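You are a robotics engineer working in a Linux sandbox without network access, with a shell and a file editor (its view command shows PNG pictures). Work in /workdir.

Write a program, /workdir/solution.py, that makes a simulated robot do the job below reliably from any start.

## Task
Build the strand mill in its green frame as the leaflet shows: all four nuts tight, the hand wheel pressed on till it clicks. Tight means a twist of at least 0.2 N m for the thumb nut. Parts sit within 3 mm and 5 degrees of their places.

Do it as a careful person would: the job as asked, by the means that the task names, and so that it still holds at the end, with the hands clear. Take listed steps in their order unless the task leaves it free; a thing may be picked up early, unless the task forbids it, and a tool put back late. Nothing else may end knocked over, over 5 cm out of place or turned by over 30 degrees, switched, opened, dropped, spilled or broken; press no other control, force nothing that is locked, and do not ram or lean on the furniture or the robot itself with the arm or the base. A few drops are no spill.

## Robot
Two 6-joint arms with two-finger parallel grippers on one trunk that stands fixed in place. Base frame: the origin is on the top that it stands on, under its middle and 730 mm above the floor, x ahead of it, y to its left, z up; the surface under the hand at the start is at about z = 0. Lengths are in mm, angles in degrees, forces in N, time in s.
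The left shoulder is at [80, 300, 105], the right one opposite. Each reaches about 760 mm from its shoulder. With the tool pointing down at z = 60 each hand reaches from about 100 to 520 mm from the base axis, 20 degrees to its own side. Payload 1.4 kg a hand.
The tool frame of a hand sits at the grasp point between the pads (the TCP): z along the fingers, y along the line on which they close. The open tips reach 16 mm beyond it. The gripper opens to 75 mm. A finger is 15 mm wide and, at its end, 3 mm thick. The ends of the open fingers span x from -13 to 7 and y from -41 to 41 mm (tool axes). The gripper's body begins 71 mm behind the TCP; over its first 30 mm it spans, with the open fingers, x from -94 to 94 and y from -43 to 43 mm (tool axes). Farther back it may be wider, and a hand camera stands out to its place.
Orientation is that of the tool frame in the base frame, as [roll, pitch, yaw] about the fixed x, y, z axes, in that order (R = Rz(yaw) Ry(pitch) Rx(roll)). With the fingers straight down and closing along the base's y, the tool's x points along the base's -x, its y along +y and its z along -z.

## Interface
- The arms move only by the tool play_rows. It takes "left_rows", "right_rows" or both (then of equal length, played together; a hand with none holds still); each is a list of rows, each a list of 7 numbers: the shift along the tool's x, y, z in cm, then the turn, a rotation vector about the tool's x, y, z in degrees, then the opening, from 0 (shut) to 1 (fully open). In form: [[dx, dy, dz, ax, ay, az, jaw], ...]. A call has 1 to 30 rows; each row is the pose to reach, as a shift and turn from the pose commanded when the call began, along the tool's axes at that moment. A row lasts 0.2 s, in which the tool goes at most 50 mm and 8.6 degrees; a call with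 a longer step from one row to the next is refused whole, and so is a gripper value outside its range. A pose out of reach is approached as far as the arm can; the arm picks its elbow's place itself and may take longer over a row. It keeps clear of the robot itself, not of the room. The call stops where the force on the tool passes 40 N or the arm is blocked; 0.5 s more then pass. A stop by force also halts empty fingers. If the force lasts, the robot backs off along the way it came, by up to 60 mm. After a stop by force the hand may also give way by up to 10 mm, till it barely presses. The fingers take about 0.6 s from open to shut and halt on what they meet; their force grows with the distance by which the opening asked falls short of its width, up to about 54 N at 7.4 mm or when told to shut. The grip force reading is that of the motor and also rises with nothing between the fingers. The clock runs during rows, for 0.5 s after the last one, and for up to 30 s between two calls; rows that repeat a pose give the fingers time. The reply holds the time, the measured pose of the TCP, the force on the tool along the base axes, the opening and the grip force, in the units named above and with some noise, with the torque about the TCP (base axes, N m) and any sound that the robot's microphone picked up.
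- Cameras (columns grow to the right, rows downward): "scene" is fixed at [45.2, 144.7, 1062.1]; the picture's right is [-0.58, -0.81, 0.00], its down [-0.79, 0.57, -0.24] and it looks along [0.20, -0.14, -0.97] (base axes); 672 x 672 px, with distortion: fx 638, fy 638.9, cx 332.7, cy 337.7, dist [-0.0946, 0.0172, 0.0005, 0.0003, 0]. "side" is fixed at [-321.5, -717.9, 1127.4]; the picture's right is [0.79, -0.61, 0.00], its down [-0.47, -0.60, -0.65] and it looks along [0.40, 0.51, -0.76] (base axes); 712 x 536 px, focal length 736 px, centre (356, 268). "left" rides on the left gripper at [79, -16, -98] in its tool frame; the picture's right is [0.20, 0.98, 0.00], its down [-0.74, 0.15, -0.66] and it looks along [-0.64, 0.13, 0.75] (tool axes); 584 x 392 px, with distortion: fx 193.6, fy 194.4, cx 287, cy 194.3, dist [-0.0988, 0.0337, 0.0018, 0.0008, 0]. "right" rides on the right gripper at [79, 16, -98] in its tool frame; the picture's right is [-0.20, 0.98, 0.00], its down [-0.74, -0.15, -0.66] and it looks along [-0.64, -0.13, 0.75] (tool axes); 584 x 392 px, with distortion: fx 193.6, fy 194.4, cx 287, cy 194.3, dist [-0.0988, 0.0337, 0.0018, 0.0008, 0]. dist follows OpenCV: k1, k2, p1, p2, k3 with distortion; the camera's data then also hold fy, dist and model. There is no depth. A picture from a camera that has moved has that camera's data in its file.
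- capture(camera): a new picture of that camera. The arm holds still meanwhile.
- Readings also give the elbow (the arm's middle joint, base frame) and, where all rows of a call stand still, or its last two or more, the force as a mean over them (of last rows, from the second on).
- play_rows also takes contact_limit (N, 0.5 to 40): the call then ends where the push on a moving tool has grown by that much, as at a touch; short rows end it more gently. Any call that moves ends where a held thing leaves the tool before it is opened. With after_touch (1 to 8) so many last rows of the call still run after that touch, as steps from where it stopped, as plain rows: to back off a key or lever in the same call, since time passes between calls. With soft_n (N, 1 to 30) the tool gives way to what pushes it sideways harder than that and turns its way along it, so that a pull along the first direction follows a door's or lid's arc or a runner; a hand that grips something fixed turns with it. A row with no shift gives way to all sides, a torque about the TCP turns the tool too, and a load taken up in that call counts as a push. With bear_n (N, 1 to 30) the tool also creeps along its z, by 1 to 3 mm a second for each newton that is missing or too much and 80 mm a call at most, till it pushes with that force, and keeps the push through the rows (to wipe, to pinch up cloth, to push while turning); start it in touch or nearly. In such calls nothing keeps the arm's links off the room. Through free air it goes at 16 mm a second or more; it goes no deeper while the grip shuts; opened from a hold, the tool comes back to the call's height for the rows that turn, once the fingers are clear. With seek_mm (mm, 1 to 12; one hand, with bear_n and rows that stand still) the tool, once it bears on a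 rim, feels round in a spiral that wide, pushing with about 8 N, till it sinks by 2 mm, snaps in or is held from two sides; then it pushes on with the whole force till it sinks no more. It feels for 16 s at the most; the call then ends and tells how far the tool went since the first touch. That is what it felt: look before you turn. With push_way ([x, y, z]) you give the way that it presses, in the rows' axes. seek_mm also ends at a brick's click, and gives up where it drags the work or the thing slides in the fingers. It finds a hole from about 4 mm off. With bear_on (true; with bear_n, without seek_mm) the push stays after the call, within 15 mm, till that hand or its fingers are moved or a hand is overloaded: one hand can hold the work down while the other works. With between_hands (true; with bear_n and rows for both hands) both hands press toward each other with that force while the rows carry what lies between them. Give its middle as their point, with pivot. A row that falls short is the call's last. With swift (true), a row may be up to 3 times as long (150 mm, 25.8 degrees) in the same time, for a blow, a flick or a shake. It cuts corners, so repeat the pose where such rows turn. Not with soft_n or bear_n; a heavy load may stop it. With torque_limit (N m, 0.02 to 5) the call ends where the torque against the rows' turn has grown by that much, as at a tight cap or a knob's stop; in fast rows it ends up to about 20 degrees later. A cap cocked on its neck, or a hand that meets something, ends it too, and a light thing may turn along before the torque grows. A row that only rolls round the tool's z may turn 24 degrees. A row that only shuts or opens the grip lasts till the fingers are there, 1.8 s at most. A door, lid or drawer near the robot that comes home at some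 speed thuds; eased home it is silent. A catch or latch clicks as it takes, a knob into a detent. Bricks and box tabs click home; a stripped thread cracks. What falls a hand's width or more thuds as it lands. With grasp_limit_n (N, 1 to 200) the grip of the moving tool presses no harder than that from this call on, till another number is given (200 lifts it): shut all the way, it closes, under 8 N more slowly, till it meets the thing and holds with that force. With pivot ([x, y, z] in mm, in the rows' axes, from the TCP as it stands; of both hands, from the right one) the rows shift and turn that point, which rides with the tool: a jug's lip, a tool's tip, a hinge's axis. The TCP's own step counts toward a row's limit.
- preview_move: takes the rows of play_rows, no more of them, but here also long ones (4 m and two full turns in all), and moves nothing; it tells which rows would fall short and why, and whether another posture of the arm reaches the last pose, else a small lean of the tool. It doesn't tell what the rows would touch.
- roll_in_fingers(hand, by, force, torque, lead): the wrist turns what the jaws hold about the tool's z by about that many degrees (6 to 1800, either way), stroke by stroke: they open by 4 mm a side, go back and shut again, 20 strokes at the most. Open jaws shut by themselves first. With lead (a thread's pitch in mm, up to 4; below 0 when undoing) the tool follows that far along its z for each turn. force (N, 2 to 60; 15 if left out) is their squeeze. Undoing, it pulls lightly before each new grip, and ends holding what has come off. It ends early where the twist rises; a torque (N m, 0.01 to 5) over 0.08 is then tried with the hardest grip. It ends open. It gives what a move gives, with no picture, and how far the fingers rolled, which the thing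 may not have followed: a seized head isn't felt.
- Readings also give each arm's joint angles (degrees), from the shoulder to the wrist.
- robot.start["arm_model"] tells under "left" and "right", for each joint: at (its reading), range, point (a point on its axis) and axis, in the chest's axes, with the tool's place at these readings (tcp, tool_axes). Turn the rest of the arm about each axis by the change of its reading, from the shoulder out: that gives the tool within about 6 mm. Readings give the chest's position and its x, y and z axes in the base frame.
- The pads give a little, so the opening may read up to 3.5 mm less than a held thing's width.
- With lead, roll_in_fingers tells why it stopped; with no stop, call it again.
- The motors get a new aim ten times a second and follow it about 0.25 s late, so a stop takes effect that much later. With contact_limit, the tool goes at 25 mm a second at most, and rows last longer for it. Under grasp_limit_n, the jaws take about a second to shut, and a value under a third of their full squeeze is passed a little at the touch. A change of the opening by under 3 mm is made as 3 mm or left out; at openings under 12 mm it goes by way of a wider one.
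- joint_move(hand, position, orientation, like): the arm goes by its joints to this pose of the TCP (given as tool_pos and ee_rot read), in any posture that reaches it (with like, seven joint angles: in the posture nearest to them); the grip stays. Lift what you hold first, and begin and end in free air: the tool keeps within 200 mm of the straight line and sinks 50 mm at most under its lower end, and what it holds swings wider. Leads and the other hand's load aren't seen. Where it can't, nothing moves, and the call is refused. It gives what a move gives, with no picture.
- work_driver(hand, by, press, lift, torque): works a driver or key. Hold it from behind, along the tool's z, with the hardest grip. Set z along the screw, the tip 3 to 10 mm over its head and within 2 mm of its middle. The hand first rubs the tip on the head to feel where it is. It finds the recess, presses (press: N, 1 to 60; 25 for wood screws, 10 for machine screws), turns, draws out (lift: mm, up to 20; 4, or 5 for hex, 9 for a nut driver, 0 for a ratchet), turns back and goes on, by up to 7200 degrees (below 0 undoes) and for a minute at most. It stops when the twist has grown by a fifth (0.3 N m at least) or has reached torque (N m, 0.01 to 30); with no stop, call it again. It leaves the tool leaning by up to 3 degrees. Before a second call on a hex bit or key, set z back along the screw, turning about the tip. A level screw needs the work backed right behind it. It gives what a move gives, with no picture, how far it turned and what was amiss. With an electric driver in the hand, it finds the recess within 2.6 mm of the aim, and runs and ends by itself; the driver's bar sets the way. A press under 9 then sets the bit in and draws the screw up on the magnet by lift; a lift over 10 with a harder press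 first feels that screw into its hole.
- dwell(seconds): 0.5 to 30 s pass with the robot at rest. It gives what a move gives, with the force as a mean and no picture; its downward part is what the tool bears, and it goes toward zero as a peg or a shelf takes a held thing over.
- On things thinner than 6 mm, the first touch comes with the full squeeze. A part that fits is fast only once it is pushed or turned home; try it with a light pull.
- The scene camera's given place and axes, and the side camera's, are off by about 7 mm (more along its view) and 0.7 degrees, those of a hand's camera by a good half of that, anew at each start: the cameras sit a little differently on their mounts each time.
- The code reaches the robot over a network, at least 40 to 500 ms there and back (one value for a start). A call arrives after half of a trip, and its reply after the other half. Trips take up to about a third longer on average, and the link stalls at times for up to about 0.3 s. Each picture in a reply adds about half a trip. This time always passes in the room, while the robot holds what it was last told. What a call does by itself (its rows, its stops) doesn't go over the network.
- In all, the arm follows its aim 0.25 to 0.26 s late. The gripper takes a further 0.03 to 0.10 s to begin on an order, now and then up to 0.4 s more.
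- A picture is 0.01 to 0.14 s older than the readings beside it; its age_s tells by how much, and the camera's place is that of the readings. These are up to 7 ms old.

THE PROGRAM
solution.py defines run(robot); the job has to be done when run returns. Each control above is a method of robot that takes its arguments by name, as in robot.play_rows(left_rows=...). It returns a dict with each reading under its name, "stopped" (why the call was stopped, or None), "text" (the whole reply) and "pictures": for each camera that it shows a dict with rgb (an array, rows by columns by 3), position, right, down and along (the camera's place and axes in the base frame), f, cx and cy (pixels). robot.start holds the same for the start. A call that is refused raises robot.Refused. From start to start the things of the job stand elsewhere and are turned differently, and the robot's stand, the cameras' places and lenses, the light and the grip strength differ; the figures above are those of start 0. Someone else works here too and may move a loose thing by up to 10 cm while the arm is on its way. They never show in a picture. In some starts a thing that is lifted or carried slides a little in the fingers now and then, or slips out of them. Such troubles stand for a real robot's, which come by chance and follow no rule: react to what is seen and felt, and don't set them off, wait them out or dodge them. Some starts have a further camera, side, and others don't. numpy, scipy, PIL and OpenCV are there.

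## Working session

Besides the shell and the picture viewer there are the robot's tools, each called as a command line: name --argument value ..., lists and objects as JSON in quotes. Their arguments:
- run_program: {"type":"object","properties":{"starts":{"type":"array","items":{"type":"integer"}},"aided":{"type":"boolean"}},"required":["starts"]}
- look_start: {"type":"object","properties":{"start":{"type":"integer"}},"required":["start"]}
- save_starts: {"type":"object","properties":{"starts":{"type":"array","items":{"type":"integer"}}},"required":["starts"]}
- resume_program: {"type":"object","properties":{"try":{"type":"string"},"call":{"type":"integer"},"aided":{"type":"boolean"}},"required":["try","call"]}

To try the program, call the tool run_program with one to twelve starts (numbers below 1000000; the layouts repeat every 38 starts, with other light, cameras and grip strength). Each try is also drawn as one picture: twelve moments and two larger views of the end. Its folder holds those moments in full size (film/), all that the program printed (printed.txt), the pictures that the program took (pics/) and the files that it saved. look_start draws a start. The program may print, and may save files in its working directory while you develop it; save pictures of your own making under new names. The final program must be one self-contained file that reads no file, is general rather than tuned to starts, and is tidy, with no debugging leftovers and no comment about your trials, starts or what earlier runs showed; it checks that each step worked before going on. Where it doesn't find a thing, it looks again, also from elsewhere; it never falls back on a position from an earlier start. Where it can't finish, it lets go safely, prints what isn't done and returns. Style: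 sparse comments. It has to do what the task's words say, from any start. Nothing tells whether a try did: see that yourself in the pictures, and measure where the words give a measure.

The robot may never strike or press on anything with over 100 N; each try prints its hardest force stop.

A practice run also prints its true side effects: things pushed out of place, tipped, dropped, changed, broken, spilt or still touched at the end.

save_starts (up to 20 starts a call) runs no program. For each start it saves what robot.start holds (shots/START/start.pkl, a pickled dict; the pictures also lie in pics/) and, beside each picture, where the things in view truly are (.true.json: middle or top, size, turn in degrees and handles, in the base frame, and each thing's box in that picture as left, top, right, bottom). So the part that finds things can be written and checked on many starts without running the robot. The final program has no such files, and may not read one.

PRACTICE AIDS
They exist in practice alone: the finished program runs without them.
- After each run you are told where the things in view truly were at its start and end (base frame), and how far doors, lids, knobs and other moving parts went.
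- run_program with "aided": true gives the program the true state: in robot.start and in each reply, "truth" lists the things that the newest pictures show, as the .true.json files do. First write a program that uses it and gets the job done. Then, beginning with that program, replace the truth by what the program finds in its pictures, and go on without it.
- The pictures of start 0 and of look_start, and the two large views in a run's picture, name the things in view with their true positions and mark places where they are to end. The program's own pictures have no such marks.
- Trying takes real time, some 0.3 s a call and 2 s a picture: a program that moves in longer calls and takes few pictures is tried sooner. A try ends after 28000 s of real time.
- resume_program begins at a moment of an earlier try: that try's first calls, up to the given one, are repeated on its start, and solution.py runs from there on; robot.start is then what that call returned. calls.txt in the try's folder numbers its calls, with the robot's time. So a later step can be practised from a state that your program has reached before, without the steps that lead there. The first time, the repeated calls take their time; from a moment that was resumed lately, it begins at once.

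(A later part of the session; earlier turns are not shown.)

run_program --starts '[334,335,336,337,338,339,340,341]'

```text
start 334: the program ran to its end; ended at 1684 s after 1010 calls; force stops 0; side effects: none; picture: runs/062_start334/film.png
truly, at the start (base frame, mm): brass bearing block middle [336.0, 362.0, 13.0], turned 111.0 degrees; black spacer block middle [241.0, 289.0, 16.0], turned -94.0 degrees; brass bearing block middle [383.0, 171.0, 13.0], turned -128.0 degrees; brass bearing block middle [74.0, 86.0, 13.0], turned -96.0 degrees; black spacer block middle [282.0, 219.0, 16.0], turned -43.0 degrees; brass bearing block middle [214.0, 188.0, 13.0], turned -67.0 degrees; steel roller middle [203.0, 384.0, 25.0], turned 0.0 degrees; red rubber roller middle [267.0, 395.0, 25.0], turned 0.0 degrees; clamp bar middle [315.0, -96.0, 18.0], turned -90.0 degrees; clamp bar middle [315.0, -154.0, 18.0], turned -90.0 degrees; blue strand guide middle [285.0, -260.0, 46.0], turned -90.0 degrees; thumb nut middle [381.0, 118.0, 8.0], turned -87.0 degrees; thumb nut middle [195.0, -219.0, 8.0], turned -134.0 degrees; thumb nut middle [147.0, 99.0, 8.0], turned -140.0 degrees; thumb nut middle [401.0, -216.0, 8.0], turned -108.0 degrees; wooden hand wheel middle [14.0, -106.0, 16.0], turned 124.0 degrees
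truly, at the end (base frame, mm): brass bearing block middle [285.0, 105.0, 58.0], turned 90.0 degrees; black spacer block middle [285.0, 15.0, 87.0], turned 90.0 degrees; brass bearing block middle [285.0, 105.0, 115.0], turned -90.0 degrees; brass bearing block middle [285.0, 15.0, 58.0], turned -90.0 degrees; black spacer block middle [285.0, 105.0, 87.0], turned -90.0 degrees; brass bearing block middle [285.0, 15.0, 115.0], turned -90.0 degrees; steel roller middle [285.0, 51.0, 71.0], turned 0.0 degrees; red rubber roller middle [285.0, 60.0, 102.0], turned -180.0 degrees; clamp bar middle [285.0, 105.0, 132.0], turned -89.0 degrees; clamp bar middle [286.0, 15.0, 132.0], turned -90.0 degrees; blue strand guide middle [227.0, 60.0, 57.0], turned 90.0 degrees; thumb nut middle [259.0, 105.0, 144.0], turned -55.0 degrees; thumb nut middle [311.0, 15.0, 144.0], turned -113.0 degrees; thumb nut middle [311.0, 105.0, 144.0], turned -175.0 degrees; thumb nut middle [259.0, 15.0, 144.0], turned 176.0 degrees; wooden hand wheel middle [286.0, -19.0, 71.0], turned 0.0 degrees
The strand mill is built.

start 335: the program ran to its end; ended at 2131 s after 1072 calls; force stops 0; side effects: none; picture: runs/062_start335/film.png
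truly, at the start (base frame, mm): brass bearing block middle [180.0, -19.0, 13.0], turned -117.0 degrees; black spacer block middle [260.0, 444.0, 16.0], turned 115.0 degrees; brass bearing block middle [425.0, 38.0, 13.0], turned -93.0 degrees; brass bearing block middle [275.0, -110.0, 13.0], turned -51.0 degrees; black spacer block middle [451.0, -96.0, 16.0], turned -54.0 degrees; brass bearing block middle [392.0, 210.0, 13.0], turned -67.0 degrees; steel roller middle [253.0, 334.0, 25.0], turned 0.0 degrees; red rubber roller middle [317.0, 345.0, 25.0], turned 0.0 degrees; clamp bar middle [365.0, -146.0, 18.0], turned -90.0 degrees; clamp bar middle [365.0, -204.0, 18.0], turned -90.0 degrees; blue strand guide middle [335.0, -310.0, 46.0], turned -90.0 degrees; thumb nut middle [266.0, 143.0, 8.0], turned 141.0 degrees; thumb nut middle [365.0, 142.0, 8.0], turned 47.0 degrees; thumb nut middle [434.0, -323.0, 8.0], turned -136.0 degrees; thumb nut middle [269.0, -219.0, 8.0], turned -129.0 degrees; wooden hand wheel middle [88.0, -67.0, 16.0], turned 175.0 degrees
truly, at the end (base frame, mm): brass bearing block middle [335.0, 55.0, 58.0], turned -90.0 degrees; black spacer block middle [335.0, 55.0, 87.0], turned 90.0 degrees; brass bearing block middle [335.0, -35.0, 115.0], turned -89.0 degrees; brass bearing block middle [335.0, -35.0, 58.0], turned -90.0 degrees; black spacer block middle [335.0, -35.0, 87.0], turned -90.0 degrees; brass bearing block middle [335.0, 55.0, 115.0], turned -90.0 degrees; steel roller middle [335.0, 1.0, 71.0], turned -180.0 degrees; red rubber roller middle [335.0, 10.0, 102.0], turned -180.0 degrees; clamp bar middle [334.0, -35.0, 132.0], turned -91.0 degrees; clamp bar middle [335.0, 55.0, 132.0], turned -90.0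 degrees; blue strand guide middle [277.0, 10.0, 57.0], turned 90.0 degrees; thumb nut middle [309.0, 55.0, 144.0], turned -143.0 degrees; thumb nut middle [361.0, 55.0, 144.0], turned 59.0 degrees; thumb nut middle [361.0, -35.0, 144.0], turned 159.0 degrees; thumb nut middle [309.0, -35.0, 144.0], turned 158.0 degrees; wooden hand wheel middle [335.0, -69.0, 71.0], turned -180.0 degrees
The strand mill is built.

start 336: the program ran to its end; ended at 1718 s after 956 calls; force stops 0; side effects: none; picture: runs/062_start336/film.png
truly, at the start (base frame, mm): brass bearing block middle [233.0, 22.0, 13.0], turned -67.0 degrees; black spacer block middle [196.0, -35.0, 16.0], turned 93.0 degrees; brass bearing block middle [347.0, 74.0, 13.0], turned -84.0 degrees; brass bearing block middle [100.0, 171.0, 13.0], turned -55.0 degrees; black spacer block middle [454.0, -199.0, 16.0], turned -155.0 degrees; brass bearing block middle [335.0, 115.0, 13.0], turned -71.0 degrees; steel roller middle [253.0, 234.0, 25.0], turned 0.0 degrees; red rubber roller middle [317.0, 245.0, 25.0], turned 0.0 degrees; clamp bar middle [365.0, -246.0, 18.0], turned -90.0 degrees; clamp bar middle [365.0, -304.0, 18.0], turned -90.0 degrees; blue strand guide middle [335.0, -410.0, 46.0], turned -90.0 degrees; thumb nut middle [205.0, 106.0, 8.0], turned 123.0 degrees; thumb nut middle [111.0, -110.0, 8.0], turned -97.0 degrees; thumb nut middle [397.0, -477.0, 8.0], turned -137.0 degrees; thumb nut middle [441.0, -43.0, 8.0], turned 53.0 degrees; wooden hand wheel middle [167.0, -237.0, 16.0], turned 149.0 degrees
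truly, at the end (base frame, mm): brass bearing block middle [335.0, -135.0, 58.0], turned -90.0 degrees; black spacer block middle [335.0, -45.0, 87.0], turned 90.0 degrees; brass bearing block middle [335.0, -45.0, 115.0], turned -90.0 degrees; brass bearing block middle [335.0, -45.0, 58.0], turned -90.0 degrees; black spacer block middle [335.0, -135.0, 87.0], turned -90.0 degrees; brass bearing block middle [335.0, -135.0, 115.0], turned -90.0 degrees; steel roller middle [335.0, -99.0, 71.0], turned 0.0 degrees; red rubber roller middle [335.0, -90.0, 102.0], turned 180.0 degrees; clamp bar middle [335.0, -135.0, 132.0], turned -91.0 degrees; clamp bar middle [335.0, -46.0, 132.0], turned -90.0 degrees; blue strand guide middle [276.0, -90.0, 57.0], turned 90.0 degrees; thumb nut middle [361.0, -45.0, 144.0], turned 93.0 degrees; thumb nut middle [309.0, -45.0, 144.0], turned -156.0 degrees; thumb nut middle [361.0, -135.0, 144.0], turned -61.0 degrees; thumb nut middle [309.0, -135.0, 144.0], turned -68.0 degrees; wooden hand wheel middle [335.0, -169.0, 71.0], turned 180.0 degrees
The strand mill is built.

start 337: the program ran to its end; ended at 1777 s after 992 calls; force stops 0; side effects: none; picture: runs/062_start337/film.png
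truly, at the start (base frame, mm): brass bearing block middle [223.0, 64.0, 13.0], turned 45.0 degrees; black spacer block middle [158.0, 307.0, 16.0], turned -121.0 degrees; brass bearing block middle [425.0, 257.0, 13.0], turned -103.0 degrees; brass bearing block middle [225.0, 180.0, 13.0], turned -89.0 degrees; black spacer block middle [213.0, 316.0, 16.0], turned -53.0 degrees; brass bearing block middle [309.0, 282.0, 13.0], turned -113.0 degrees; steel roller middle [253.0, 434.0, 25.0], turned 0.0 degrees; red rubber roller middle [317.0, 445.0, 25.0], turned 0.0 degrees; clamp bar middle [365.0, -46.0, 18.0], turned -90.0 degrees; clamp bar middle [365.0, -104.0, 18.0], turned -90.0 degrees; blue strand guide middle [335.0, -210.0, 46.0], turned -90.0 degrees; thumb nut middle [158.0, 148.0, 8.0], turned 121.0 degrees; thumb nut middle [201.0, 223.0, 8.0], turned 83.0 degrees; thumb nut middle [236.0, -148.0, 8.0], turned -47.0 degrees; thumb nut middle [448.0, 39.0, 8.0], turned 105.0 degrees; wooden hand wheel middle [59.0, -101.0, 16.0], turned -29.0 degrees
truly, at the end (base frame, mm): brass bearing block middle [335.0, 155.0, 58.0], turned 90.0 degrees; black spacer block middle [335.0, 65.0, 87.0], turned 90.0 degrees; brass bearing block middle [335.0, 155.0, 115.0], turned -90.0 degrees; brass bearing block middle [335.0, 65.0, 58.0], turned -90.0 degrees; black spacer block middle [335.0, 155.0, 87.0], turned -90.0 degrees; brass bearing block middle [335.0, 65.0, 115.0], turned -90.0 degrees; steel roller middle [335.0, 101.0, 71.0], turned 0.0 degrees; red rubber roller middle [335.0, 111.0, 102.0], turned -180.0 degrees; clamp bar middle [334.0, 155.0, 132.0], turned -90.0 degrees; clamp bar middle [334.0, 65.0, 132.0], turned -89.0 degrees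; blue strand guide middle [277.0, 110.0, 57.0], turned -90.0 degrees; thumb nut middle [309.0, 65.0, 144.0], turned 83.0 degrees; thumb nut middle [361.0, 65.0, 144.0], turned 35.0 degrees; thumb nut middle [309.0, 155.0, 144.0], turned 38.0 degrees; thumb nut middle [361.0, 155.0, 144.0], turned 161.0 degrees; wooden hand wheel middle [336.0, 31.0, 71.0], turned -180.0 degrees
The strand mill is built.

start 338: the program ran to its end; ended at 1801 s after 929 calls; force stops 0; side effects: none; picture: runs/062_start338/film.png
truly, at the start (base frame, mm): brass bearing block middle [469.0, 343.0, 13.0], turned -144.0 degrees; black spacer block middle [249.0, -194.0, 16.0], turned -9.0 degrees; brass bearing block middle [291.0, 249.0, 13.0], turned -114.0 degrees; brass bearing block middle [401.0, 164.0, 13.0], turned -163.0 degrees; black spacer block middle [207.0, 172.0, 16.0], turned -46.0 degrees; brass bearing block middle [437.0, 264.0, 13.0], turned -93.0 degrees; steel roller middle [253.0, 384.0, 25.0], turned 0.0 degrees; red rubber roller middle [317.0, 395.0, 25.0], turned 0.0 degrees; clamp bar middle [365.0, -96.0, 18.0], turned -90.0 degrees; clamp bar middle [365.0, -154.0, 18.0], turned -90.0 degrees; blue strand guide middle [335.0, -260.0, 46.0], turned -90.0 degrees; thumb nut middle [202.0, 29.0, 8.0], turned 69.0 degrees; thumb nut middle [397.0, -251.0, 8.0], turned 4.0 degrees; thumb nut middle [185.0, -328.0, 8.0], turned -95.0 degrees; thumb nut middle [283.0, -391.0, 8.0], turned -44.0 degrees; wooden hand wheel middle [226.0, -51.0, 16.0], turned -116.0 degrees
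truly, at the end (base frame, mm): brass bearing block middle [335.0, 105.0, 58.0], turned -90.0 degrees; black spacer block middle [335.0, 15.0, 87.0], turned 90.0 degrees; brass bearing block middle [335.0, 105.0, 115.0], turned -90.0 degrees; brass bearing block middle [335.0, 15.0, 58.0], turned -90.0 degrees; black spacer block middle [335.0, 105.0, 87.0], turned -90.0 degrees; brass bearing block middle [335.0, 15.0, 115.0], turned -90.0 degrees; steel roller middle [335.0, 51.0, 71.0], turned 0.0 degrees; red rubber roller middle [335.0, 59.0, 102.0], turned 180.0 degrees; clamp bar middle [336.0, 105.0, 132.0], turned -89.0 degrees; clamp bar middle [335.0, 15.0, 132.0], turned -90.0 degrees; blue strand guide middle [277.0, 60.0, 57.0], turned -90.0 degrees; thumb nut middle [361.0, 105.0, 144.0], turned 129.0 degrees; thumb nut middle [309.0, 15.0, 144.0], turned -135.0 degrees; thumb nut middle [309.0, 105.0, 144.0], turned 109.0 degrees; thumb nut middle [361.0, 15.0, 144.0], turned -77.0 degrees; wooden hand wheel middle [336.0, -19.0, 71.0], turned -180.0 degrees
The strand mill is built.

start 339: the program ran to its end; ended at 2162 s after 1189 calls; force stops 0; side effects: none; picture: runs/062_start339/film.png
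truly, at the start (base frame, mm): brass bearing block middle [410.0, 197.0, 13.0], turned 84.0 degrees; black spacer block middle [402.0, 121.0, 16.0], turned 82.0 degrees; brass bearing block middle [283.0, 87.0, 13.0], turned -100.0 degrees; brass bearing block middle [208.0, -62.0, 13.0], turned 135.0 degrees; black spacer block middle [436.0, -65.0, 16.0], turned 74.0 degrees; brass bearing block middle [331.0, 105.0, 13.0], turned -88.0 degrees; steel roller middle [253.0, 234.0, 25.0], turned 0.0 degrees; red rubber roller middle [317.0, 245.0, 25.0], turned 0.0 degrees; clamp bar middle [365.0, -246.0, 18.0], turned -90.0 degrees; clamp bar middle [365.0, -304.0, 18.0], turned -90.0 degrees; blue strand guide middle [335.0, -410.0, 46.0], turned -90.0 degrees; thumb nut middle [248.0, -221.0, 8.0], turned -95.0 degrees; thumb nut middle [183.0, -172.0, 8.0], turned 34.0 degrees; thumb nut middle [440.0, -156.0, 8.0], turned 29.0 degrees; thumb nut middle [364.0, -520.0, 8.0], turned 172.0 degrees; wooden hand wheel middle [176.0, -438.0, 16.0], turned -30.0 degrees
truly, at the end (base frame, mm): brass bearing block middle [335.0, -45.0, 58.0], turned 90.0 degrees; black spacer block middle [335.0, -45.0, 87.0], turned -90.0 degrees; brass bearing block middle [335.0, -135.0, 115.0], turned -90.0 degrees; brass bearing block middle [335.0, -135.0, 58.0], turned 90.0 degrees; black spacer block middle [335.0, -135.0, 87.0], turned 90.0 degrees; brass bearing block middle [335.0, -45.0, 115.0], turned -90.0 degrees; steel roller middle [335.0, -99.0, 71.0], turned -180.0 degrees; red rubber roller middle [335.0, -90.0, 102.0], turned 0.0 degrees; clamp bar middle [334.0, -135.0, 132.0], turned -90.0 degrees; clamp bar middle [335.0, -46.0, 132.0], turned -90.0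 degrees; blue strand guide middle [276.0, -90.0, 57.0], turned 90.0 degrees; thumb nut middle [309.0, -135.0, 144.0], turned -144.0 degrees; thumb nut middle [361.0, -135.0, 144.0], turned 2.0 degrees; thumb nut middle [309.0, -45.0, 144.0], turned -58.0 degrees; thumb nut middle [361.0, -45.0, 144.0], turned 101.0 degrees; wooden hand wheel middle [336.0, -169.0, 71.0], turned 0.0 degrees
The strand mill is built.

start 340: the program ran to its end; ended at 1732 s after 993 calls; force stops 0; side effects: none; picture: runs/062_start340/film.png
truly, at the start (base frame, mm): brass bearing block middle [434.0, 199.0, 13.0], turned -113.0 degrees; black spacer block middle [108.0, -58.0, 16.0], turned 174.0 degrees; brass bearing block middle [314.0, 135.0, 13.0], turned -57.0 degrees; brass bearing block middle [181.0, 45.0, 13.0], turned -45.0 degrees; black spacer block middle [184.0, 201.0, 16.0], turned -37.0 degrees; brass bearing block middle [425.0, 102.0, 13.0], turned -68.0 degrees; steel roller middle [253.0, 334.0, 25.0], turned 0.0 degrees; red rubber roller middle [317.0, 345.0, 25.0], turned 0.0 degrees; clamp bar middle [365.0, -146.0, 18.0], turned -90.0 degrees; clamp bar middle [365.0, -204.0, 18.0], turned -90.0 degrees; blue strand guide middle [335.0, -310.0, 46.0], turned -90.0 degrees; thumb nut middle [198.0, -65.0, 8.0], turned -39.0 degrees; thumb nut middle [73.0, 66.0, 8.0], turned -141.0 degrees; thumb nut middle [205.0, 150.0, 8.0], turned -87.0 degrees; thumb nut middle [466.0, -220.0, 8.0], turned 12.0 degrees; wooden hand wheel middle [68.0, -138.0, 16.0], turned 54.0 degrees
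truly, at the end (base frame, mm): brass bearing block middle [335.0, 55.0, 58.0], turned -90.0 degrees; black spacer block middle [335.0, -35.0, 87.0], turned 90.0 degrees; brass bearing block middle [335.0, -35.0, 115.0], turned -90.0 degrees; brass bearing block middle [335.0, -35.0, 58.0], turned -90.0 degrees; black spacer block middle [335.0, 55.0, 87.0], turned -90.0 degrees; brass bearing block middle [335.0, 55.0, 115.0], turned -90.0 degrees; steel roller middle [335.0, 1.0, 71.0], turned -180.0 degrees; red rubber roller middle [335.0, 11.0, 102.0], turned 180.0 degrees; clamp bar middle [335.0, -34.0, 132.0], turned -90.0 degrees; clamp bar middle [334.0, 55.0, 132.0], turned -91.0 degrees; blue strand guide middle [276.0, 10.0, 57.0], turned 90.0 degrees; thumb nut middle [309.0, 55.0, 144.0], turned -82.0 degrees; thumb nut middle [309.0, -35.0, 144.0], turned 47.0 degrees; thumb nut middle [361.0, -35.0, 144.0], turned -119.0 degrees; thumb nut middle [361.0, 55.0, 144.0], turned -84.0 degrees; wooden hand wheel middle [335.0, -69.0, 71.0], turned -180.0 degrees
The strand mill is built.

start 341: the program ran to its end; ended at 1711 s after 986 calls; force stops 0; side effects: none; picture: runs/062_start341/film.png
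truly, at the start (base frame, mm): brass bearing block middle [212.0, 102.0, 13.0], turned -5.0 degrees; black spacer block middle [164.0, -72.0, 16.0], turned -53.0 degrees; brass bearing block middle [372.0, 180.0, 13.0], turned -62.0 degrees; brass bearing block middle [216.0, 45.0, 13.0], turned -155.0 degrees; black spacer block middle [401.0, 130.0, 16.0], turned -146.0 degrees; brass bearing block middle [229.0, 156.0, 13.0], turned -103.0 degrees; steel roller middle [253.0, 334.0, 25.0], turned 0.0 degrees; red rubber roller middle [317.0, 345.0, 25.0], turned 0.0 degrees; clamp bar middle [365.0, -146.0, 18.0], turned -90.0 degrees; clamp bar middle [365.0, -204.0, 18.0], turned -90.0 degrees; blue strand guide middle [335.0, -310.0, 46.0], turned -90.0 degrees; thumb nut middle [203.0, -20.0, 8.0], turned -76.0 degrees; thumb nut middle [254.0, -160.0, 8.0], turned 134.0 degrees; thumb nut middle [176.0, -388.0, 8.0], turned -117.0 degrees; thumb nut middle [401.0, -313.0, 8.0], turned -22.0 degrees; wooden hand wheel middle [247.0, -276.0, 16.0], turned -141.0 degrees
truly, at the end (base frame, mm): brass bearing block middle [335.0, 55.0, 58.0], turned 90.0 degrees; black spacer block middle [335.0, -35.0, 87.0], turned -90.0 degrees; brass bearing block middle [335.0, 55.0, 115.0], turned -90.0 degrees; brass bearing block middle [335.0, -35.0, 58.0], turned -90.0 degrees; black spacer block middle [335.0, 55.0, 87.0], turned -90.0 degrees; brass bearing block middle [335.0, -35.0, 115.0], turned -90.0 degrees; steel roller middle [335.0, 1.0, 71.0], turned 0.0 degrees; red rubber roller middle [335.0, 9.0, 102.0], turned 180.0 degrees; clamp bar middle [335.0, -36.0, 132.0], turned -90.0 degrees; clamp bar middle [335.0, 55.0, 132.0], turned -88.0 degrees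; blue strand guide middle [277.0, 10.0, 57.0], turned 90.0 degrees; thumb nut middle [361.0, 55.0, 144.0], turned -162.0 degrees; thumb nut middle [309.0, 55.0, 144.0], turned 96.0 degrees; thumb nut middle [361.0, -35.0, 144.0], turned -73.0 degrees; thumb nut middle [309.0, -35.0, 144.0], turned -158.0 degrees; wooden hand wheel middle [335.0, -69.0, 71.0], turned -180.0 degrees
The strand mill is built.
```

```bash
cd /workdir; cmp solution.py solution_v13.py && echo same; ls runs | tail -10; for s in 334 335 336 337 338 339 340 341; do echo "$s: $(grep -ci 'slipped\|left the\|thud\|leaves' runs/062_start$s/calls.txt) $(cat runs/062_start$s/printed.txt | tail -2)"; done; head -20 runs/062_start339/calls.txt | cut -c1-200
```

```text
same
061_start331
061_start333
062_start334
062_start335
062_start336
062_start337
062_start338
062_start339
062_start340
062_start341
334: 0 The strand mill is built.
335: 0 The strand mill is built.
336: 0 The strand mill is built.
337: 0 The strand mill is built.
338: 0 The strand mill is built.
339: 0 The strand mill is built.
340: 0 The strand mill is built.
341: 0 The strand mill is built.
1 3.3 s play_rows
2 5.8 s play_rows
3 8.8 s play_rows
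4 11.8 s play_rows
5 11.8 s capture
6 19.8 s play_rows
7 19.8 s capture
8 25.0 s play_rows
9 29.2 s play_rows
10 29.2 s capture
11 33.6 s play_rows
12 39.0 s play_rows
13 39.0 s capture
14 41.7 s play_rows
15 41.8 s capture
16 45.9 s play_rows
17 46.0 s capture
18 51.6 s play_rows
19 56.0 s play_rows
20 56.0 s capture
```

View /workdir/runs/062_start339/film.png

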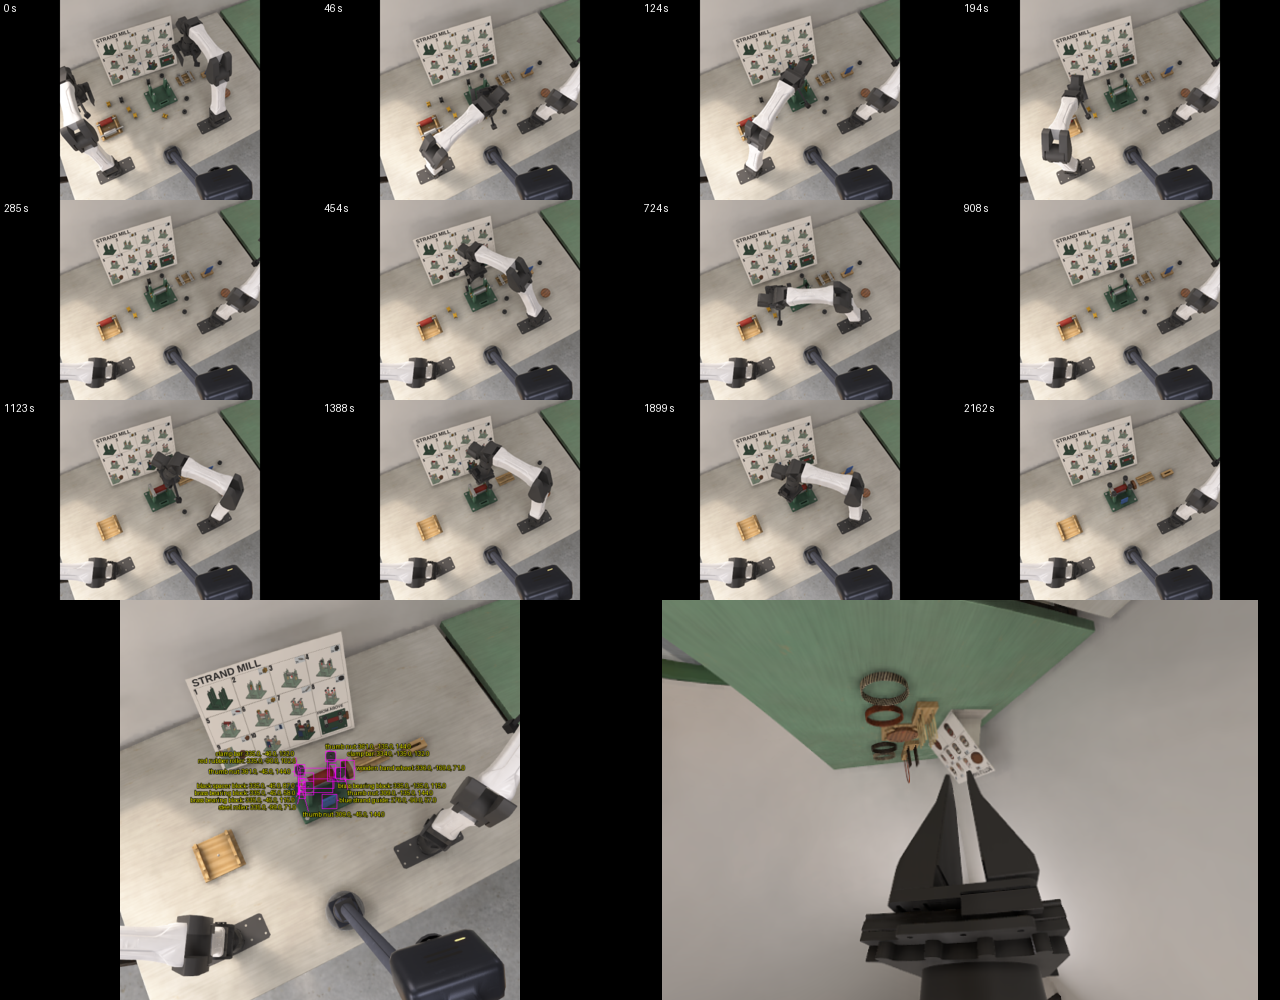

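run_program --starts '[342,343,344,345,346,347,348,349]'

```text
start 342: the program ran to its end; ended at 1664 s after 897 calls; force stops 0; side effects: none; picture: runs/063_start342/film.png
truly, at the start (base frame, mm): brass bearing block middle [187.0, 70.0, 13.0], turned -85.0 degrees; black spacer block middle [121.0, 129.0, 16.0], turned -109.0 degrees; brass bearing block middle [382.0, 41.0, 13.0], turned -79.0 degrees; brass bearing block middle [121.0, 46.0, 13.0], turned 6.0 degrees; black spacer block middle [95.0, -152.0, 16.0], turned 145.0 degrees; brass bearing block middle [285.0, 135.0, 13.0], turned -94.0 degrees; steel roller middle [253.0, 234.0, 25.0], turned 0.0 degrees; red rubber roller middle [317.0, 245.0, 25.0], turned 0.0 degrees; clamp bar middle [365.0, -246.0, 18.0], turned -90.0 degrees; clamp bar middle [365.0, -304.0, 18.0], turned -90.0 degrees; blue strand guide middle [335.0, -410.0, 46.0], turned -90.0 degrees; thumb nut middle [493.0, -278.0, 8.0], turned 157.0 degrees; thumb nut middle [406.0, -181.0, 8.0], turned -20.0 degrees; thumb nut middle [241.0, 37.0, 8.0], turned 27.0 degrees; thumb nut middle [132.0, -243.0, 8.0], turned 78.0 degrees; wooden hand wheel middle [228.0, -381.0, 16.0], turned -35.0 degrees
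truly, at the end (base frame, mm): brass bearing block middle [335.0, -45.0, 58.0], turned -90.0 degrees; black spacer block middle [335.0, -45.0, 87.0], turned 90.0 degrees; brass bearing block middle [335.0, -135.0, 115.0], turned -90.0 degrees; brass bearing block middle [335.0, -135.0, 58.0], turned -90.0 degrees; black spacer block middle [335.0, -135.0, 87.0], turned 90.0 degrees; brass bearing block middle [335.0, -45.0, 115.0], turned -90.0 degrees; steel roller middle [335.0, -99.0, 71.0], turned 0.0 degrees; red rubber roller middle [335.0, -91.0, 102.0], turned 180.0 degrees; clamp bar middle [334.0, -136.0, 132.0], turned -90.0 degrees; clamp bar middle [336.0, -44.0, 132.0], turned -90.0 degrees; blue strand guide middle [277.0, -90.0, 57.0], turned 90.0 degrees; thumb nut middle [309.0, -135.0, 144.0], turned 123.0 degrees; thumb nut middle [361.0, -45.0, 144.0], turned -162.0 degrees; thumb nut middle [361.0, -135.0, 144.0], turned -33.0 degrees; thumb nut middle [309.0, -45.0, 144.0], turned -173.0 degrees; wooden hand wheel middle [336.0, -169.0, 71.0], turned -180.0 degrees
The strand mill is built.

start 343: the program ran to its end; ended at 1727 s after 982 calls; force stops 0; side effects: none; picture: runs/063_start343/film.png
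truly, at the start (base frame, mm): brass bearing block middle [171.0, 30.0, 13.0], turned -66.0 degrees; black spacer block middle [427.0, 75.0, 16.0], turned 49.0 degrees; brass bearing block middle [341.0, 169.0, 13.0], turned -119.0 degrees; brass bearing block middle [225.0, 134.0, 13.0], turned 13.0 degrees; black spacer block middle [96.0, 22.0, 16.0], turned -149.0 degrees; brass bearing block middle [425.0, 214.0, 13.0], turned -82.0 degrees; steel roller middle [253.0, 334.0, 25.0], turned 0.0 degrees; red rubber roller middle [317.0, 345.0, 25.0], turned 0.0 degrees; clamp bar middle [365.0, -146.0, 18.0], turned -90.0 degrees; clamp bar middle [365.0, -204.0, 18.0], turned -90.0 degrees; blue strand guide middle [335.0, -310.0, 46.0], turned -90.0 degrees; thumb nut middle [189.0, -294.0, 8.0], turned -147.0 degrees; thumb nut middle [423.0, -9.0, 8.0], turned 77.0 degrees; thumb nut middle [244.0, -107.0, 8.0], turned 5.0 degrees; thumb nut middle [278.0, -304.0, 8.0], turned 15.0 degrees; wooden hand wheel middle [102.0, -119.0, 16.0], turned -178.0 degrees
truly, at the end (base frame, mm): brass bearing block middle [335.0, -35.0, 58.0], turned 90.0 degrees; black spacer block middle [335.0, -35.0, 87.0], turned -90.0 degrees; brass bearing block middle [335.0, 55.0, 115.0], turned -90.0 degrees; brass bearing block middle [335.0, 55.0, 58.0], turned 90.0 degrees; black spacer block middle [335.0, 55.0, 87.0], turned 90.0 degrees; brass bearing block middle [335.0, -35.0, 115.0], turned -91.0 degrees; steel roller middle [335.0, 1.0, 71.0], turned -180.0 degrees; red rubber roller middle [335.0, 10.0, 102.0], turned 180.0 degrees; clamp bar middle [335.0, -35.0, 132.0], turned -90.0 degrees; clamp bar middle [335.0, 56.0, 132.0], turned -90.0 degrees;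 blue strand guide middle [277.0, 10.0, 57.0], turned 90.0 degrees; thumb nut middle [361.0, -35.0, 144.0], turned 53.0 degrees; thumb nut middle [309.0, 55.0, 144.0], turned 111.0 degrees; thumb nut middle [361.0, 55.0, 144.0], turned -26.0 degrees; thumb nut middle [309.0, -35.0, 144.0], turned -72.0 degrees; wooden hand wheel middle [336.0, -69.0, 71.0], turned 0.0 degrees
The strand mill is built.

start 344: the program ran to its end; ended at 1808 s after 1020 calls; force stops 0; side effects: none; picture: runs/063_start344/film.png
truly, at the start (base frame, mm): brass bearing block middle [434.0, 122.0, 13.0], turned -44.0 degrees; black spacer block middle [218.0, 12.0, 16.0], turned 135.0 degrees; brass bearing block middle [395.0, 69.0, 13.0], turned -75.0 degrees; brass bearing block middle [126.0, 199.0, 13.0], turned 156.0 degrees; black spacer block middle [197.0, 216.0, 16.0], turned 43.0 degrees; brass bearing block middle [266.0, 72.0, 13.0], turned -121.0 degrees; steel roller middle [253.0, 234.0, 25.0], turned 0.0 degrees; red rubber roller middle [317.0, 245.0, 25.0], turned 0.0 degrees; clamp bar middle [365.0, -246.0, 18.0], turned -90.0 degrees; clamp bar middle [365.0, -304.0, 18.0], turned -90.0 degrees; blue strand guide middle [335.0, -410.0, 46.0], turned -90.0 degrees; thumb nut middle [143.0, -104.0, 8.0], turned 18.0 degrees; thumb nut middle [348.0, 77.0, 8.0], turned -86.0 degrees; thumb nut middle [281.0, -356.0, 8.0], turned -56.0 degrees; thumb nut middle [218.0, -92.0, 8.0], turned 145.0 degrees; wooden hand wheel middle [417.0, -420.0, 16.0], turned 51.0 degrees
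truly, at the end (base frame, mm): brass bearing block middle [335.0, -45.0, 58.0], turned -90.0 degrees; black spacer block middle [335.0, -135.0, 87.0], turned 90.0 degrees; brass bearing block middle [335.0, -45.0, 115.0], turned -90.0 degrees; brass bearing block middle [335.0, -135.0, 58.0], turned -90.0 degrees; black spacer block middle [335.0, -45.0, 87.0], turned -90.0 degrees; brass bearing block middle [335.0, -135.0, 115.0], turned -90.0 degrees; steel roller middle [335.0, -99.0, 71.0], turned 0.0 degrees; red rubber roller middle [335.0, -89.0, 102.0], turned 0.0 degrees; clamp bar middle [335.0, -135.0, 132.0], turned -91.0 degrees; clamp bar middle [335.0, -44.0, 132.0], turned -90.0 degrees; blue strand guide middle [277.0, -90.0, 57.0], turned 90.0 degrees; thumb nut middle [361.0, -135.0, 144.0], turned -37.0 degrees; thumb nut middle [309.0, -135.0, 144.0], turned -124.0 degrees; thumb nut middle [309.0, -45.0, 144.0], turned -118.0 degrees; thumb nut middle [361.0, -45.0, 144.0], turned 92.0 degrees; wooden hand wheel middle [336.0, -169.0, 71.0], turned 0.0 degrees
The strand mill is built.

start 345: the program ran to its end; ended at 1915 s after 981 calls; force stops 0; side effects: none; picture: runs/063_start345/film.png
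truly, at the start (base frame, mm): brass bearing block middle [383.0, 419.0, 13.0], turned -139.0 degrees; black spacer block middle [166.0, 208.0, 16.0], turned -63.0 degrees; brass bearing block middle [457.0, 274.0, 13.0], turned -147.0 degrees; brass bearing block middle [462.0, 202.0, 13.0], turned 20.0 degrees; black spacer block middle [501.0, 235.0, 16.0], turned 53.0 degrees; brass bearing block middle [571.0, 242.0, 13.0], turned -102.0 degrees; steel roller middle [557.0, 411.0, 25.0], turned -45.0 degrees; red rubber roller middle [610.0, 373.0, 25.0], turned -45.0 degrees; clamp bar middle [296.0, -8.0, 18.0], turned -135.0 degrees; clamp bar middle [255.0, -49.0, 18.0], turned -135.0 degrees; blue strand guide middle [159.0, -103.0, 46.0], turned -135.0 degrees; thumb nut middle [190.0, 360.0, 8.0], turned 107.0 degrees; thumb nut middle [303.0, 338.0, 8.0], turned 9.0 degrees; thumb nut middle [205.0, -216.0, 8.0], turned -92.0 degrees; thumb nut middle [254.0, 172.0, 8.0], turned 159.0 degrees; wooden hand wheel middle [87.0, 121.0, 16.0], turned -98.0 degrees
truly, at the end (base frame, mm): brass bearing block middle [354.0, 92.0, 58.0], turned -135.0 degrees; black spacer block middle [418.0, 156.0, 87.0], turned -135.0 degrees; brass bearing block middle [417.0, 156.0, 115.0], turned -135.0 degrees; brass bearing block middle [417.0, 156.0, 58.0], turned 45.0 degrees; black spacer block middle [354.0, 92.0, 87.0], turned 45.0 degrees; brass bearing block middle [353.0, 92.0, 115.0], turned -135.0 degrees; steel roller middle [379.0, 117.0, 71.0], turned 135.0 degrees; red rubber roller middle [386.0, 124.0, 102.0], turned 135.0 degrees; clamp bar middle [354.0, 93.0, 132.0], turned -135.0 degrees; clamp bar middle [417.0, 157.0, 132.0], turned -135.0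 degrees; blue strand guide middle [344.0, 165.0, 57.0], turned 45.0 degrees; thumb nut middle [372.0, 74.0, 144.0], turned -75.0 degrees; thumb nut middle [399.0, 174.0, 144.0], turned -53.0 degrees; thumb nut middle [436.0, 137.0, 144.0], turned -152.0 degrees; thumb nut middle [335.0, 110.0, 144.0], turned 114.0 degrees; wooden hand wheel middle [330.0, 67.0, 71.0], turned -45.0 degrees
The strand mill is built.

start 346: the program ran to its end; ended at 1786 s after 1013 calls; force stops 0; side effects: none; picture: runs/063_start346/film.png
truly, at the start (base frame, mm): brass bearing block middle [283.0, -14.0, 13.0], turned 134.0 degrees; black spacer block middle [443.0, 13.0, 16.0], turned -7.0 degrees; brass bearing block middle [341.0, 252.0, 13.0], turned -84.0 degrees; brass bearing block middle [433.0, 88.0, 13.0], turned -9.0 degrees; black spacer block middle [502.0, 403.0, 16.0], turned -126.0 degrees; brass bearing block middle [432.0, 296.0, 13.0], turned -72.0 degrees; steel roller middle [253.0, 434.0, 25.0], turned 0.0 degrees; red rubber roller middle [317.0, 445.0, 25.0], turned 0.0 degrees; clamp bar middle [365.0, -46.0, 18.0], turned -90.0 degrees; clamp bar middle [365.0, -104.0, 18.0], turned -90.0 degrees; blue strand guide middle [335.0, -210.0, 46.0], turned -90.0 degrees; thumb nut middle [224.0, 245.0, 8.0], turned -168.0 degrees; thumb nut middle [207.0, -237.0, 8.0], turned 31.0 degrees; thumb nut middle [47.0, -150.0, 8.0], turned 86.0 degrees; thumb nut middle [462.0, -172.0, 8.0], turned -126.0 degrees; wooden hand wheel middle [477.0, -243.0, 16.0], turned 168.0 degrees
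truly, at the end (base frame, mm): brass bearing block middle [335.0, 65.0, 58.0], turned 90.0 degrees; black spacer block middle [335.0, 65.0, 87.0], turned 90.0 degrees; brass bearing block middle [335.0, 65.0, 115.0], turned -90.0 degrees; brass bearing block middle [335.0, 155.0, 58.0], turned 90.0 degrees; black spacer block middle [335.0, 155.0, 87.0], turned -90.0 degrees; brass bearing block middle [335.0, 155.0, 115.0], turned -90.0 degrees; steel roller middle [335.0, 101.0, 71.0], turned 0.0 degrees; red rubber roller middle [335.0, 111.0, 102.0], turned -180.0 degrees; clamp bar middle [335.0, 155.0, 132.0], turned -90.0 degrees; clamp bar middle [335.0, 65.0, 132.0], turned -90.0 degrees; blue strand guide middle [277.0, 110.0, 57.0], turned -91.0 degrees; thumb nut middle [309.0, 155.0, 144.0], turned -78.0 degrees; thumb nut middle [361.0, 155.0, 144.0], turned 63.0 degrees; thumb nut middle [361.0, 65.0, 144.0], turned 155.0 degrees; thumb nut middle [309.0, 65.0, 144.0], turned 134.0 degrees; wooden hand wheel middle [336.0, 31.0, 71.0], turned -180.0 degrees
The strand mill is built.

start 347: the program ran to its end; ended at 1802 s after 965 calls; force stops 0; side effects: none; picture: runs/063_start347/film.png
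truly, at the start (base frame, mm): brass bearing block middle [162.0, 188.0, 13.0], turned -76.0 degrees; black spacer block middle [429.0, -55.0, 16.0], turned 8.0 degrees; brass bearing block middle [410.0, 230.0, 13.0], turned -71.0 degrees; brass bearing block middle [393.0, 320.0, 13.0], turned 120.0 degrees; black spacer block middle [214.0, 34.0, 16.0], turned -168.0 degrees; brass bearing block middle [263.0, 269.0, 13.0], turned -128.0 degrees; steel roller middle [253.0, 384.0, 25.0], turned 0.0 degrees; red rubber roller middle [317.0, 395.0, 25.0], turned 0.0 degrees; clamp bar middle [365.0, -96.0, 18.0], turned -90.0 degrees; clamp bar middle [365.0, -154.0, 18.0], turned -90.0 degrees; blue strand guide middle [335.0, -260.0, 46.0], turned -90.0 degrees; thumb nut middle [451.0, -208.0, 8.0], turned -44.0 degrees; thumb nut middle [298.0, -348.0, 8.0], turned 6.0 degrees; thumb nut middle [259.0, -227.0, 8.0], turned 45.0 degrees; thumb nut middle [185.0, 92.0, 8.0], turned -119.0 degrees; wooden hand wheel middle [248.0, -71.0, 16.0], turned 91.0 degrees
truly, at the end (base frame, mm): brass bearing block middle [335.0, 15.0, 58.0], turned -90.0 degrees; black spacer block middle [335.0, 15.0, 87.0], turned 90.0 degrees; brass bearing block middle [335.0, 105.0, 115.0], turned -90.0 degrees; brass bearing block middle [335.0, 105.0, 58.0], turned 90.0 degrees; black spacer block middle [335.0, 105.0, 87.0], turned -90.0 degrees; brass bearing block middle [335.0, 15.0, 115.0], turned -90.0 degrees; steel roller middle [335.0, 51.0, 71.0], turned 0.0 degrees; red rubber roller middle [335.0, 59.0, 102.0], turned 180.0 degrees; clamp bar middle [334.0, 105.0, 132.0], turned -90.0 degrees; clamp bar middle [334.0, 15.0, 132.0], turned -90.0 degrees; blue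 strand guide middle [277.0, 60.0, 57.0], turned -90.0 degrees; thumb nut middle [309.0, 15.0, 144.0], turned -136.0 degrees; thumb nut middle [361.0, 15.0, 144.0], turned -28.0 degrees; thumb nut middle [361.0, 105.0, 144.0], turned 84.0 degrees; thumb nut middle [309.0, 105.0, 144.0], turned -145.0 degrees; wooden hand wheel middle [336.0, -19.0, 71.0], turned 0.0 degrees
The strand mill is built.

start 348: the program ran to its end; ended at 1711 s after 1069 calls; force stops 0; side effects: none; picture: runs/063_start348/film.png
truly, at the start (base frame, mm): brass bearing block middle [463.0, 211.0, 13.0], turned -123.0 degrees; black spacer block middle [174.0, 417.0, 16.0], turned -83.0 degrees; brass bearing block middle [283.0, 307.0, 13.0], turned -60.0 degrees; brass bearing block middle [192.0, 173.0, 13.0], turned 66.0 degrees; black spacer block middle [89.0, 42.0, 16.0], turned 113.0 degrees; brass bearing block middle [398.0, 242.0, 13.0], turned -61.0 degrees; steel roller middle [253.0, 434.0, 25.0], turned 0.0 degrees; red rubber roller middle [317.0, 445.0, 25.0], turned 0.0 degrees; clamp bar middle [365.0, -46.0, 18.0], turned -90.0 degrees; clamp bar middle [365.0, -104.0, 18.0], turned -90.0 degrees; blue strand guide middle [335.0, -210.0, 46.0], turned -90.0 degrees; thumb nut middle [199.0, 241.0, 8.0], turned 136.0 degrees; thumb nut middle [461.0, 9.0, 8.0], turned -106.0 degrees; thumb nut middle [427.0, 138.0, 8.0], turned 138.0 degrees; thumb nut middle [215.0, 41.0, 8.0], turned 57.0 degrees; wooden hand wheel middle [105.0, -84.0, 16.0], turned 95.0 degrees
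truly, at the end (base frame, mm): brass bearing block middle [335.0, 65.0, 58.0], turned -90.0 degrees; black spacer block middle [335.0, 65.0, 87.0], turned -90.0 degrees; brass bearing block middle [335.0, 155.0, 115.0], turned -90.0 degrees; brass bearing block middle [335.0, 155.0, 58.0], turned 90.0 degrees; black spacer block middle [335.0, 155.0, 87.0], turned -90.0 degrees; brass bearing block middle [335.0, 65.0, 115.0], turned -90.0 degrees; steel roller middle [335.0, 101.0, 71.0], turned 0.0 degrees; red rubber roller middle [335.0, 111.0, 102.0], turned 180.0 degrees; clamp bar middle [334.0, 154.0, 132.0], turned -90.0 degrees; clamp bar middle [334.0, 65.0, 132.0], turned -90.0 degrees; blue strand guide middle [277.0, 110.0, 57.0], turned -90.0 degrees; thumb nut middle [361.0, 65.0, 144.0], turned 7.0 degrees; thumb nut middle [309.0, 65.0, 144.0], turned -155.0 degrees; thumb nut middle [361.0, 155.0, 144.0], turned -145.0 degrees; thumb nut middle [309.0, 155.0, 144.0], turned 98.0 degrees; wooden hand wheel middle [336.0, 31.0, 71.0], turned 0.0 degrees
The strand mill is built.

start 349: the program ran to its end; ended at 1664 s after 974 calls; force stops 0; side effects: none; picture: runs/063_start349/film.png
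truly, at the start (base frame, mm): brass bearing block middle [202.0, -88.0, 13.0], turned -110.0 degrees; black spacer block middle [428.0, 343.0, 16.0], turned -171.0 degrees; brass bearing block middle [429.0, 100.0, 13.0], turned -65.0 degrees; brass bearing block middle [303.0, 203.0, 13.0], turned -142.0 degrees; black spacer block middle [384.0, 188.0, 16.0], turned 155.0 degrees; brass bearing block middle [237.0, 184.0, 13.0], turned -127.0 degrees; steel roller middle [253.0, 384.0, 25.0], turned 0.0 degrees; red rubber roller middle [317.0, 395.0, 25.0], turned 0.0 degrees; clamp bar middle [365.0, -96.0, 18.0], turned -90.0 degrees; clamp bar middle [365.0, -154.0, 18.0], turned -90.0 degrees; blue strand guide middle [335.0, -260.0, 46.0], turned -90.0 degrees; thumb nut middle [121.0, -99.0, 8.0], turned 48.0 degrees; thumb nut middle [492.0, -231.0, 8.0], turned 48.0 degrees; thumb nut middle [317.0, -327.0, 8.0], turned -150.0 degrees; thumb nut middle [136.0, -49.0, 8.0], turned 18.0 degrees; wooden hand wheel middle [153.0, -171.0, 16.0], turned 68.0 degrees
truly, at the end (base frame, mm): brass bearing block middle [335.0, 105.0, 58.0], turned -90.0 degrees; black spacer block middle [335.0, 105.0, 87.0], turned 90.0 degrees; brass bearing block middle [335.0, 15.0, 115.0], turned 90.0 degrees; brass bearing block middle [335.0, 15.0, 58.0], turned -90.0 degrees; black spacer block middle [335.0, 15.0, 87.0], turned -90.0 degrees; brass bearing block middle [335.0, 105.0, 115.0], turned -90.0 degrees; steel roller middle [335.0, 51.0, 71.0], turned 0.0 degrees; red rubber roller middle [335.0, 59.0, 102.0], turned 180.0 degrees; clamp bar middle [334.0, 105.0, 132.0], turned -90.0 degrees; clamp bar middle [335.0, 14.0, 132.0], turned -91.0 degrees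; blue strand guide middle [276.0, 60.0, 57.0], turned -90.0 degrees; thumb nut middle [361.0, 105.0, 144.0], turned 175.0 degrees; thumb nut middle [309.0, 15.0, 144.0], turned -42.0 degrees; thumb nut middle [361.0, 15.0, 144.0], turned 141.0 degrees; thumb nut middle [309.0, 105.0, 144.0], turned 111.0 degrees; wooden hand wheel middle [335.0, -19.0, 71.0], turned 0.0 degrees
The strand mill is built.
```

```bash
cd /workdir; cmp solution.py solution_v13.py && echo "solution.py unchanged"; head -30 solution.py; echo ...; grep -n "#" solution.py | cut -c1-150; echo; grep -n "print(" solution.py; grep -nci "truth\|pickle\|open(\|imwrite\|np.load\|np.save" solution.py; for d in runs/062_* runs/063_*; do echo "$d scene=$(ls $d/pics | grep -c 'scene.*png\|scene.*jpg') side=$(ls $d/pics | grep -c 'side.*png\|side.*jpg') calls=$(wc -l < $d/calls.txt) other=$(awk '{print $4}' $d/calls.txt | sort | uniq -c | tr -s ' \n' ' ')"; done; ls runs/063_start349; ls runs/063_start349/pics | head
```

```text
solution.py unchanged
import contextlib
import itertools
import re
from functools import cached_property

import cv2
import numpy as np
from scipy.sparse.csgraph import dijkstra
from scipy.spatial import ConvexHull
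from scipy.spatial.transform import Rotation

# ---------------------------------------------------------------- poses (mm, degrees)

EX, EY, EZ = np.eye(3)
DOWN = np.diag([-1.0, 1.0, -1.0])
inv = np.linalg.inv
norm = np.linalg.norm


def rot(v):
    return Rotation.from_rotvec(v, degrees=True).as_matrix()


def rotvec(R):
    return Rotation.from_matrix(R[..., :3, :3]).as_rotvec(degrees=True)


def pose(p=(0, 0, 0), R=None):
    T = np.eye(4)
    T[:3, 3] = p
...
12:# ---------------------------------------------------------------- poses (mm, degrees)
70:# ---------------------------------------------------------------- shapes
130:# ---------------------------------------------------------------- pictures
413:# ---------------------------------------------------------------- the kit, in the mill's axes:
414:# x from the guide's pocket toward the towers, y along the rollers (the wheel is at -y), z up
535:# ---------------------------------------------------------------- the arm's geometry, from the foot of its first axis
542:STIFFNESS = np.array([2.5, 3.5, 3.5, 0.22, 0.165, 0.165])  # N m a degree
631:# ---------------------------------------------------------------- keeping clear
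653:# The wall behind the table, the window sill, and the neighbouring tables' things.
705:# ---------------------------------------------------------------- finding things that stand on the table
782:    if solids is STEEL.solids:  # its bright stripe may pass for an edge
826:# For each paint: the height and least and most thickness of its patches, and the paints that look like it.
932:# ---------------------------------------------------------------- one arm
945:    # Doubt in: the foot, the hand on its flange, what is left over nearby; per joint offset, sag, gain and play.
1198:# ---------------------------------------------------------------- what is where
1273:    # ------------------------------------------------------------ getting about
1391:    # ------------------------------------------------------------ looking round
1605:# ---------------------------------------------------------------- choosing how to take a part
1879:# ---------------------------------------------------------------- taking a part and setting it in
2174:    # ------------------------------------------------------------ the nuts
2241:    # ------------------------------------------------------------ the wheel
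2266:# ---------------------------------------------------------------- the job

2405:        print("Gave up:", trouble)
2408:    print("Not done: " + ", ".join(undone) if undone else "The strand mill is built.")
0
runs/062_start334 scene=3 side=1 calls=1010 other= 155 capture 5 joint_move 747 play_rows 103 preview_move 
runs/062_start335 scene=4 side=1 calls=1072 other= 179 capture 6 joint_move 812 play_rows 75 preview_move 
runs/062_start336 scene=2 side=1 calls=956 other= 153 capture 4 joint_move 730 play_rows 69 preview_move 
runs/062_start337 scene=2 side=1 calls=992 other= 166 capture 4 joint_move 743 play_rows 79 preview_move 
runs/062_start338 scene=2 side=1 calls=929 other= 148 capture 4 joint_move 727 play_rows 50 preview_move 
runs/062_start339 scene=5 side=1 calls=1189 other= 211 capture 4 joint_move 855 play_rows 119 preview_move 
runs/062_start340 scene=2 side=1 calls=993 other= 171 capture 5 joint_move 799 play_rows 18 preview_move 
runs/062_start341 scene=2 side=1 calls=986 other= 152 capture 4 joint_move 737 play_rows 93 preview_move 
runs/063_start342 scene=2 side=1 calls=897 other= 148 capture 4 joint_move 711 play_rows 34 preview_move 
runs/063_start343 scene=2 side=1 calls=982 other= 160 capture 4 joint_move 777 play_rows 41 preview_move 
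runs/063_start344 scene=6 side=1 calls=1020 other= 185 capture 8 joint_move 776 play_rows 51 preview_move 
runs/063_start345 scene=5 side=1 calls=981 other= 159 capture 4 joint_move 744 play_rows 74 preview_move 
runs/063_start346 scene=2 side=1 calls=1013 other= 160 capture 4 joint_move 805 play_rows 44 preview_move 
runs/063_start347 scene=3 side=1 calls=965 other= 150 capture 4 joint_move 772 play_rows 39 preview_move 
runs/063_start348 scene=4 side=1 calls=1069 other= 176 capture 6 joint_move 794 play_rows 93 preview_move 
runs/063_start349 scene=3 side=1 calls=974 other= 164 capture 5 joint_move 773 play_rows 32 preview_move 
calls.txt
film
film.png
pics
printed.txt
solution.py
000_left.json
000_left.png
000_right.json
000_right.png
000_scene.json
000_scene.png
000_side.json
000_side.png
007_scene.json
007_scene.png
```

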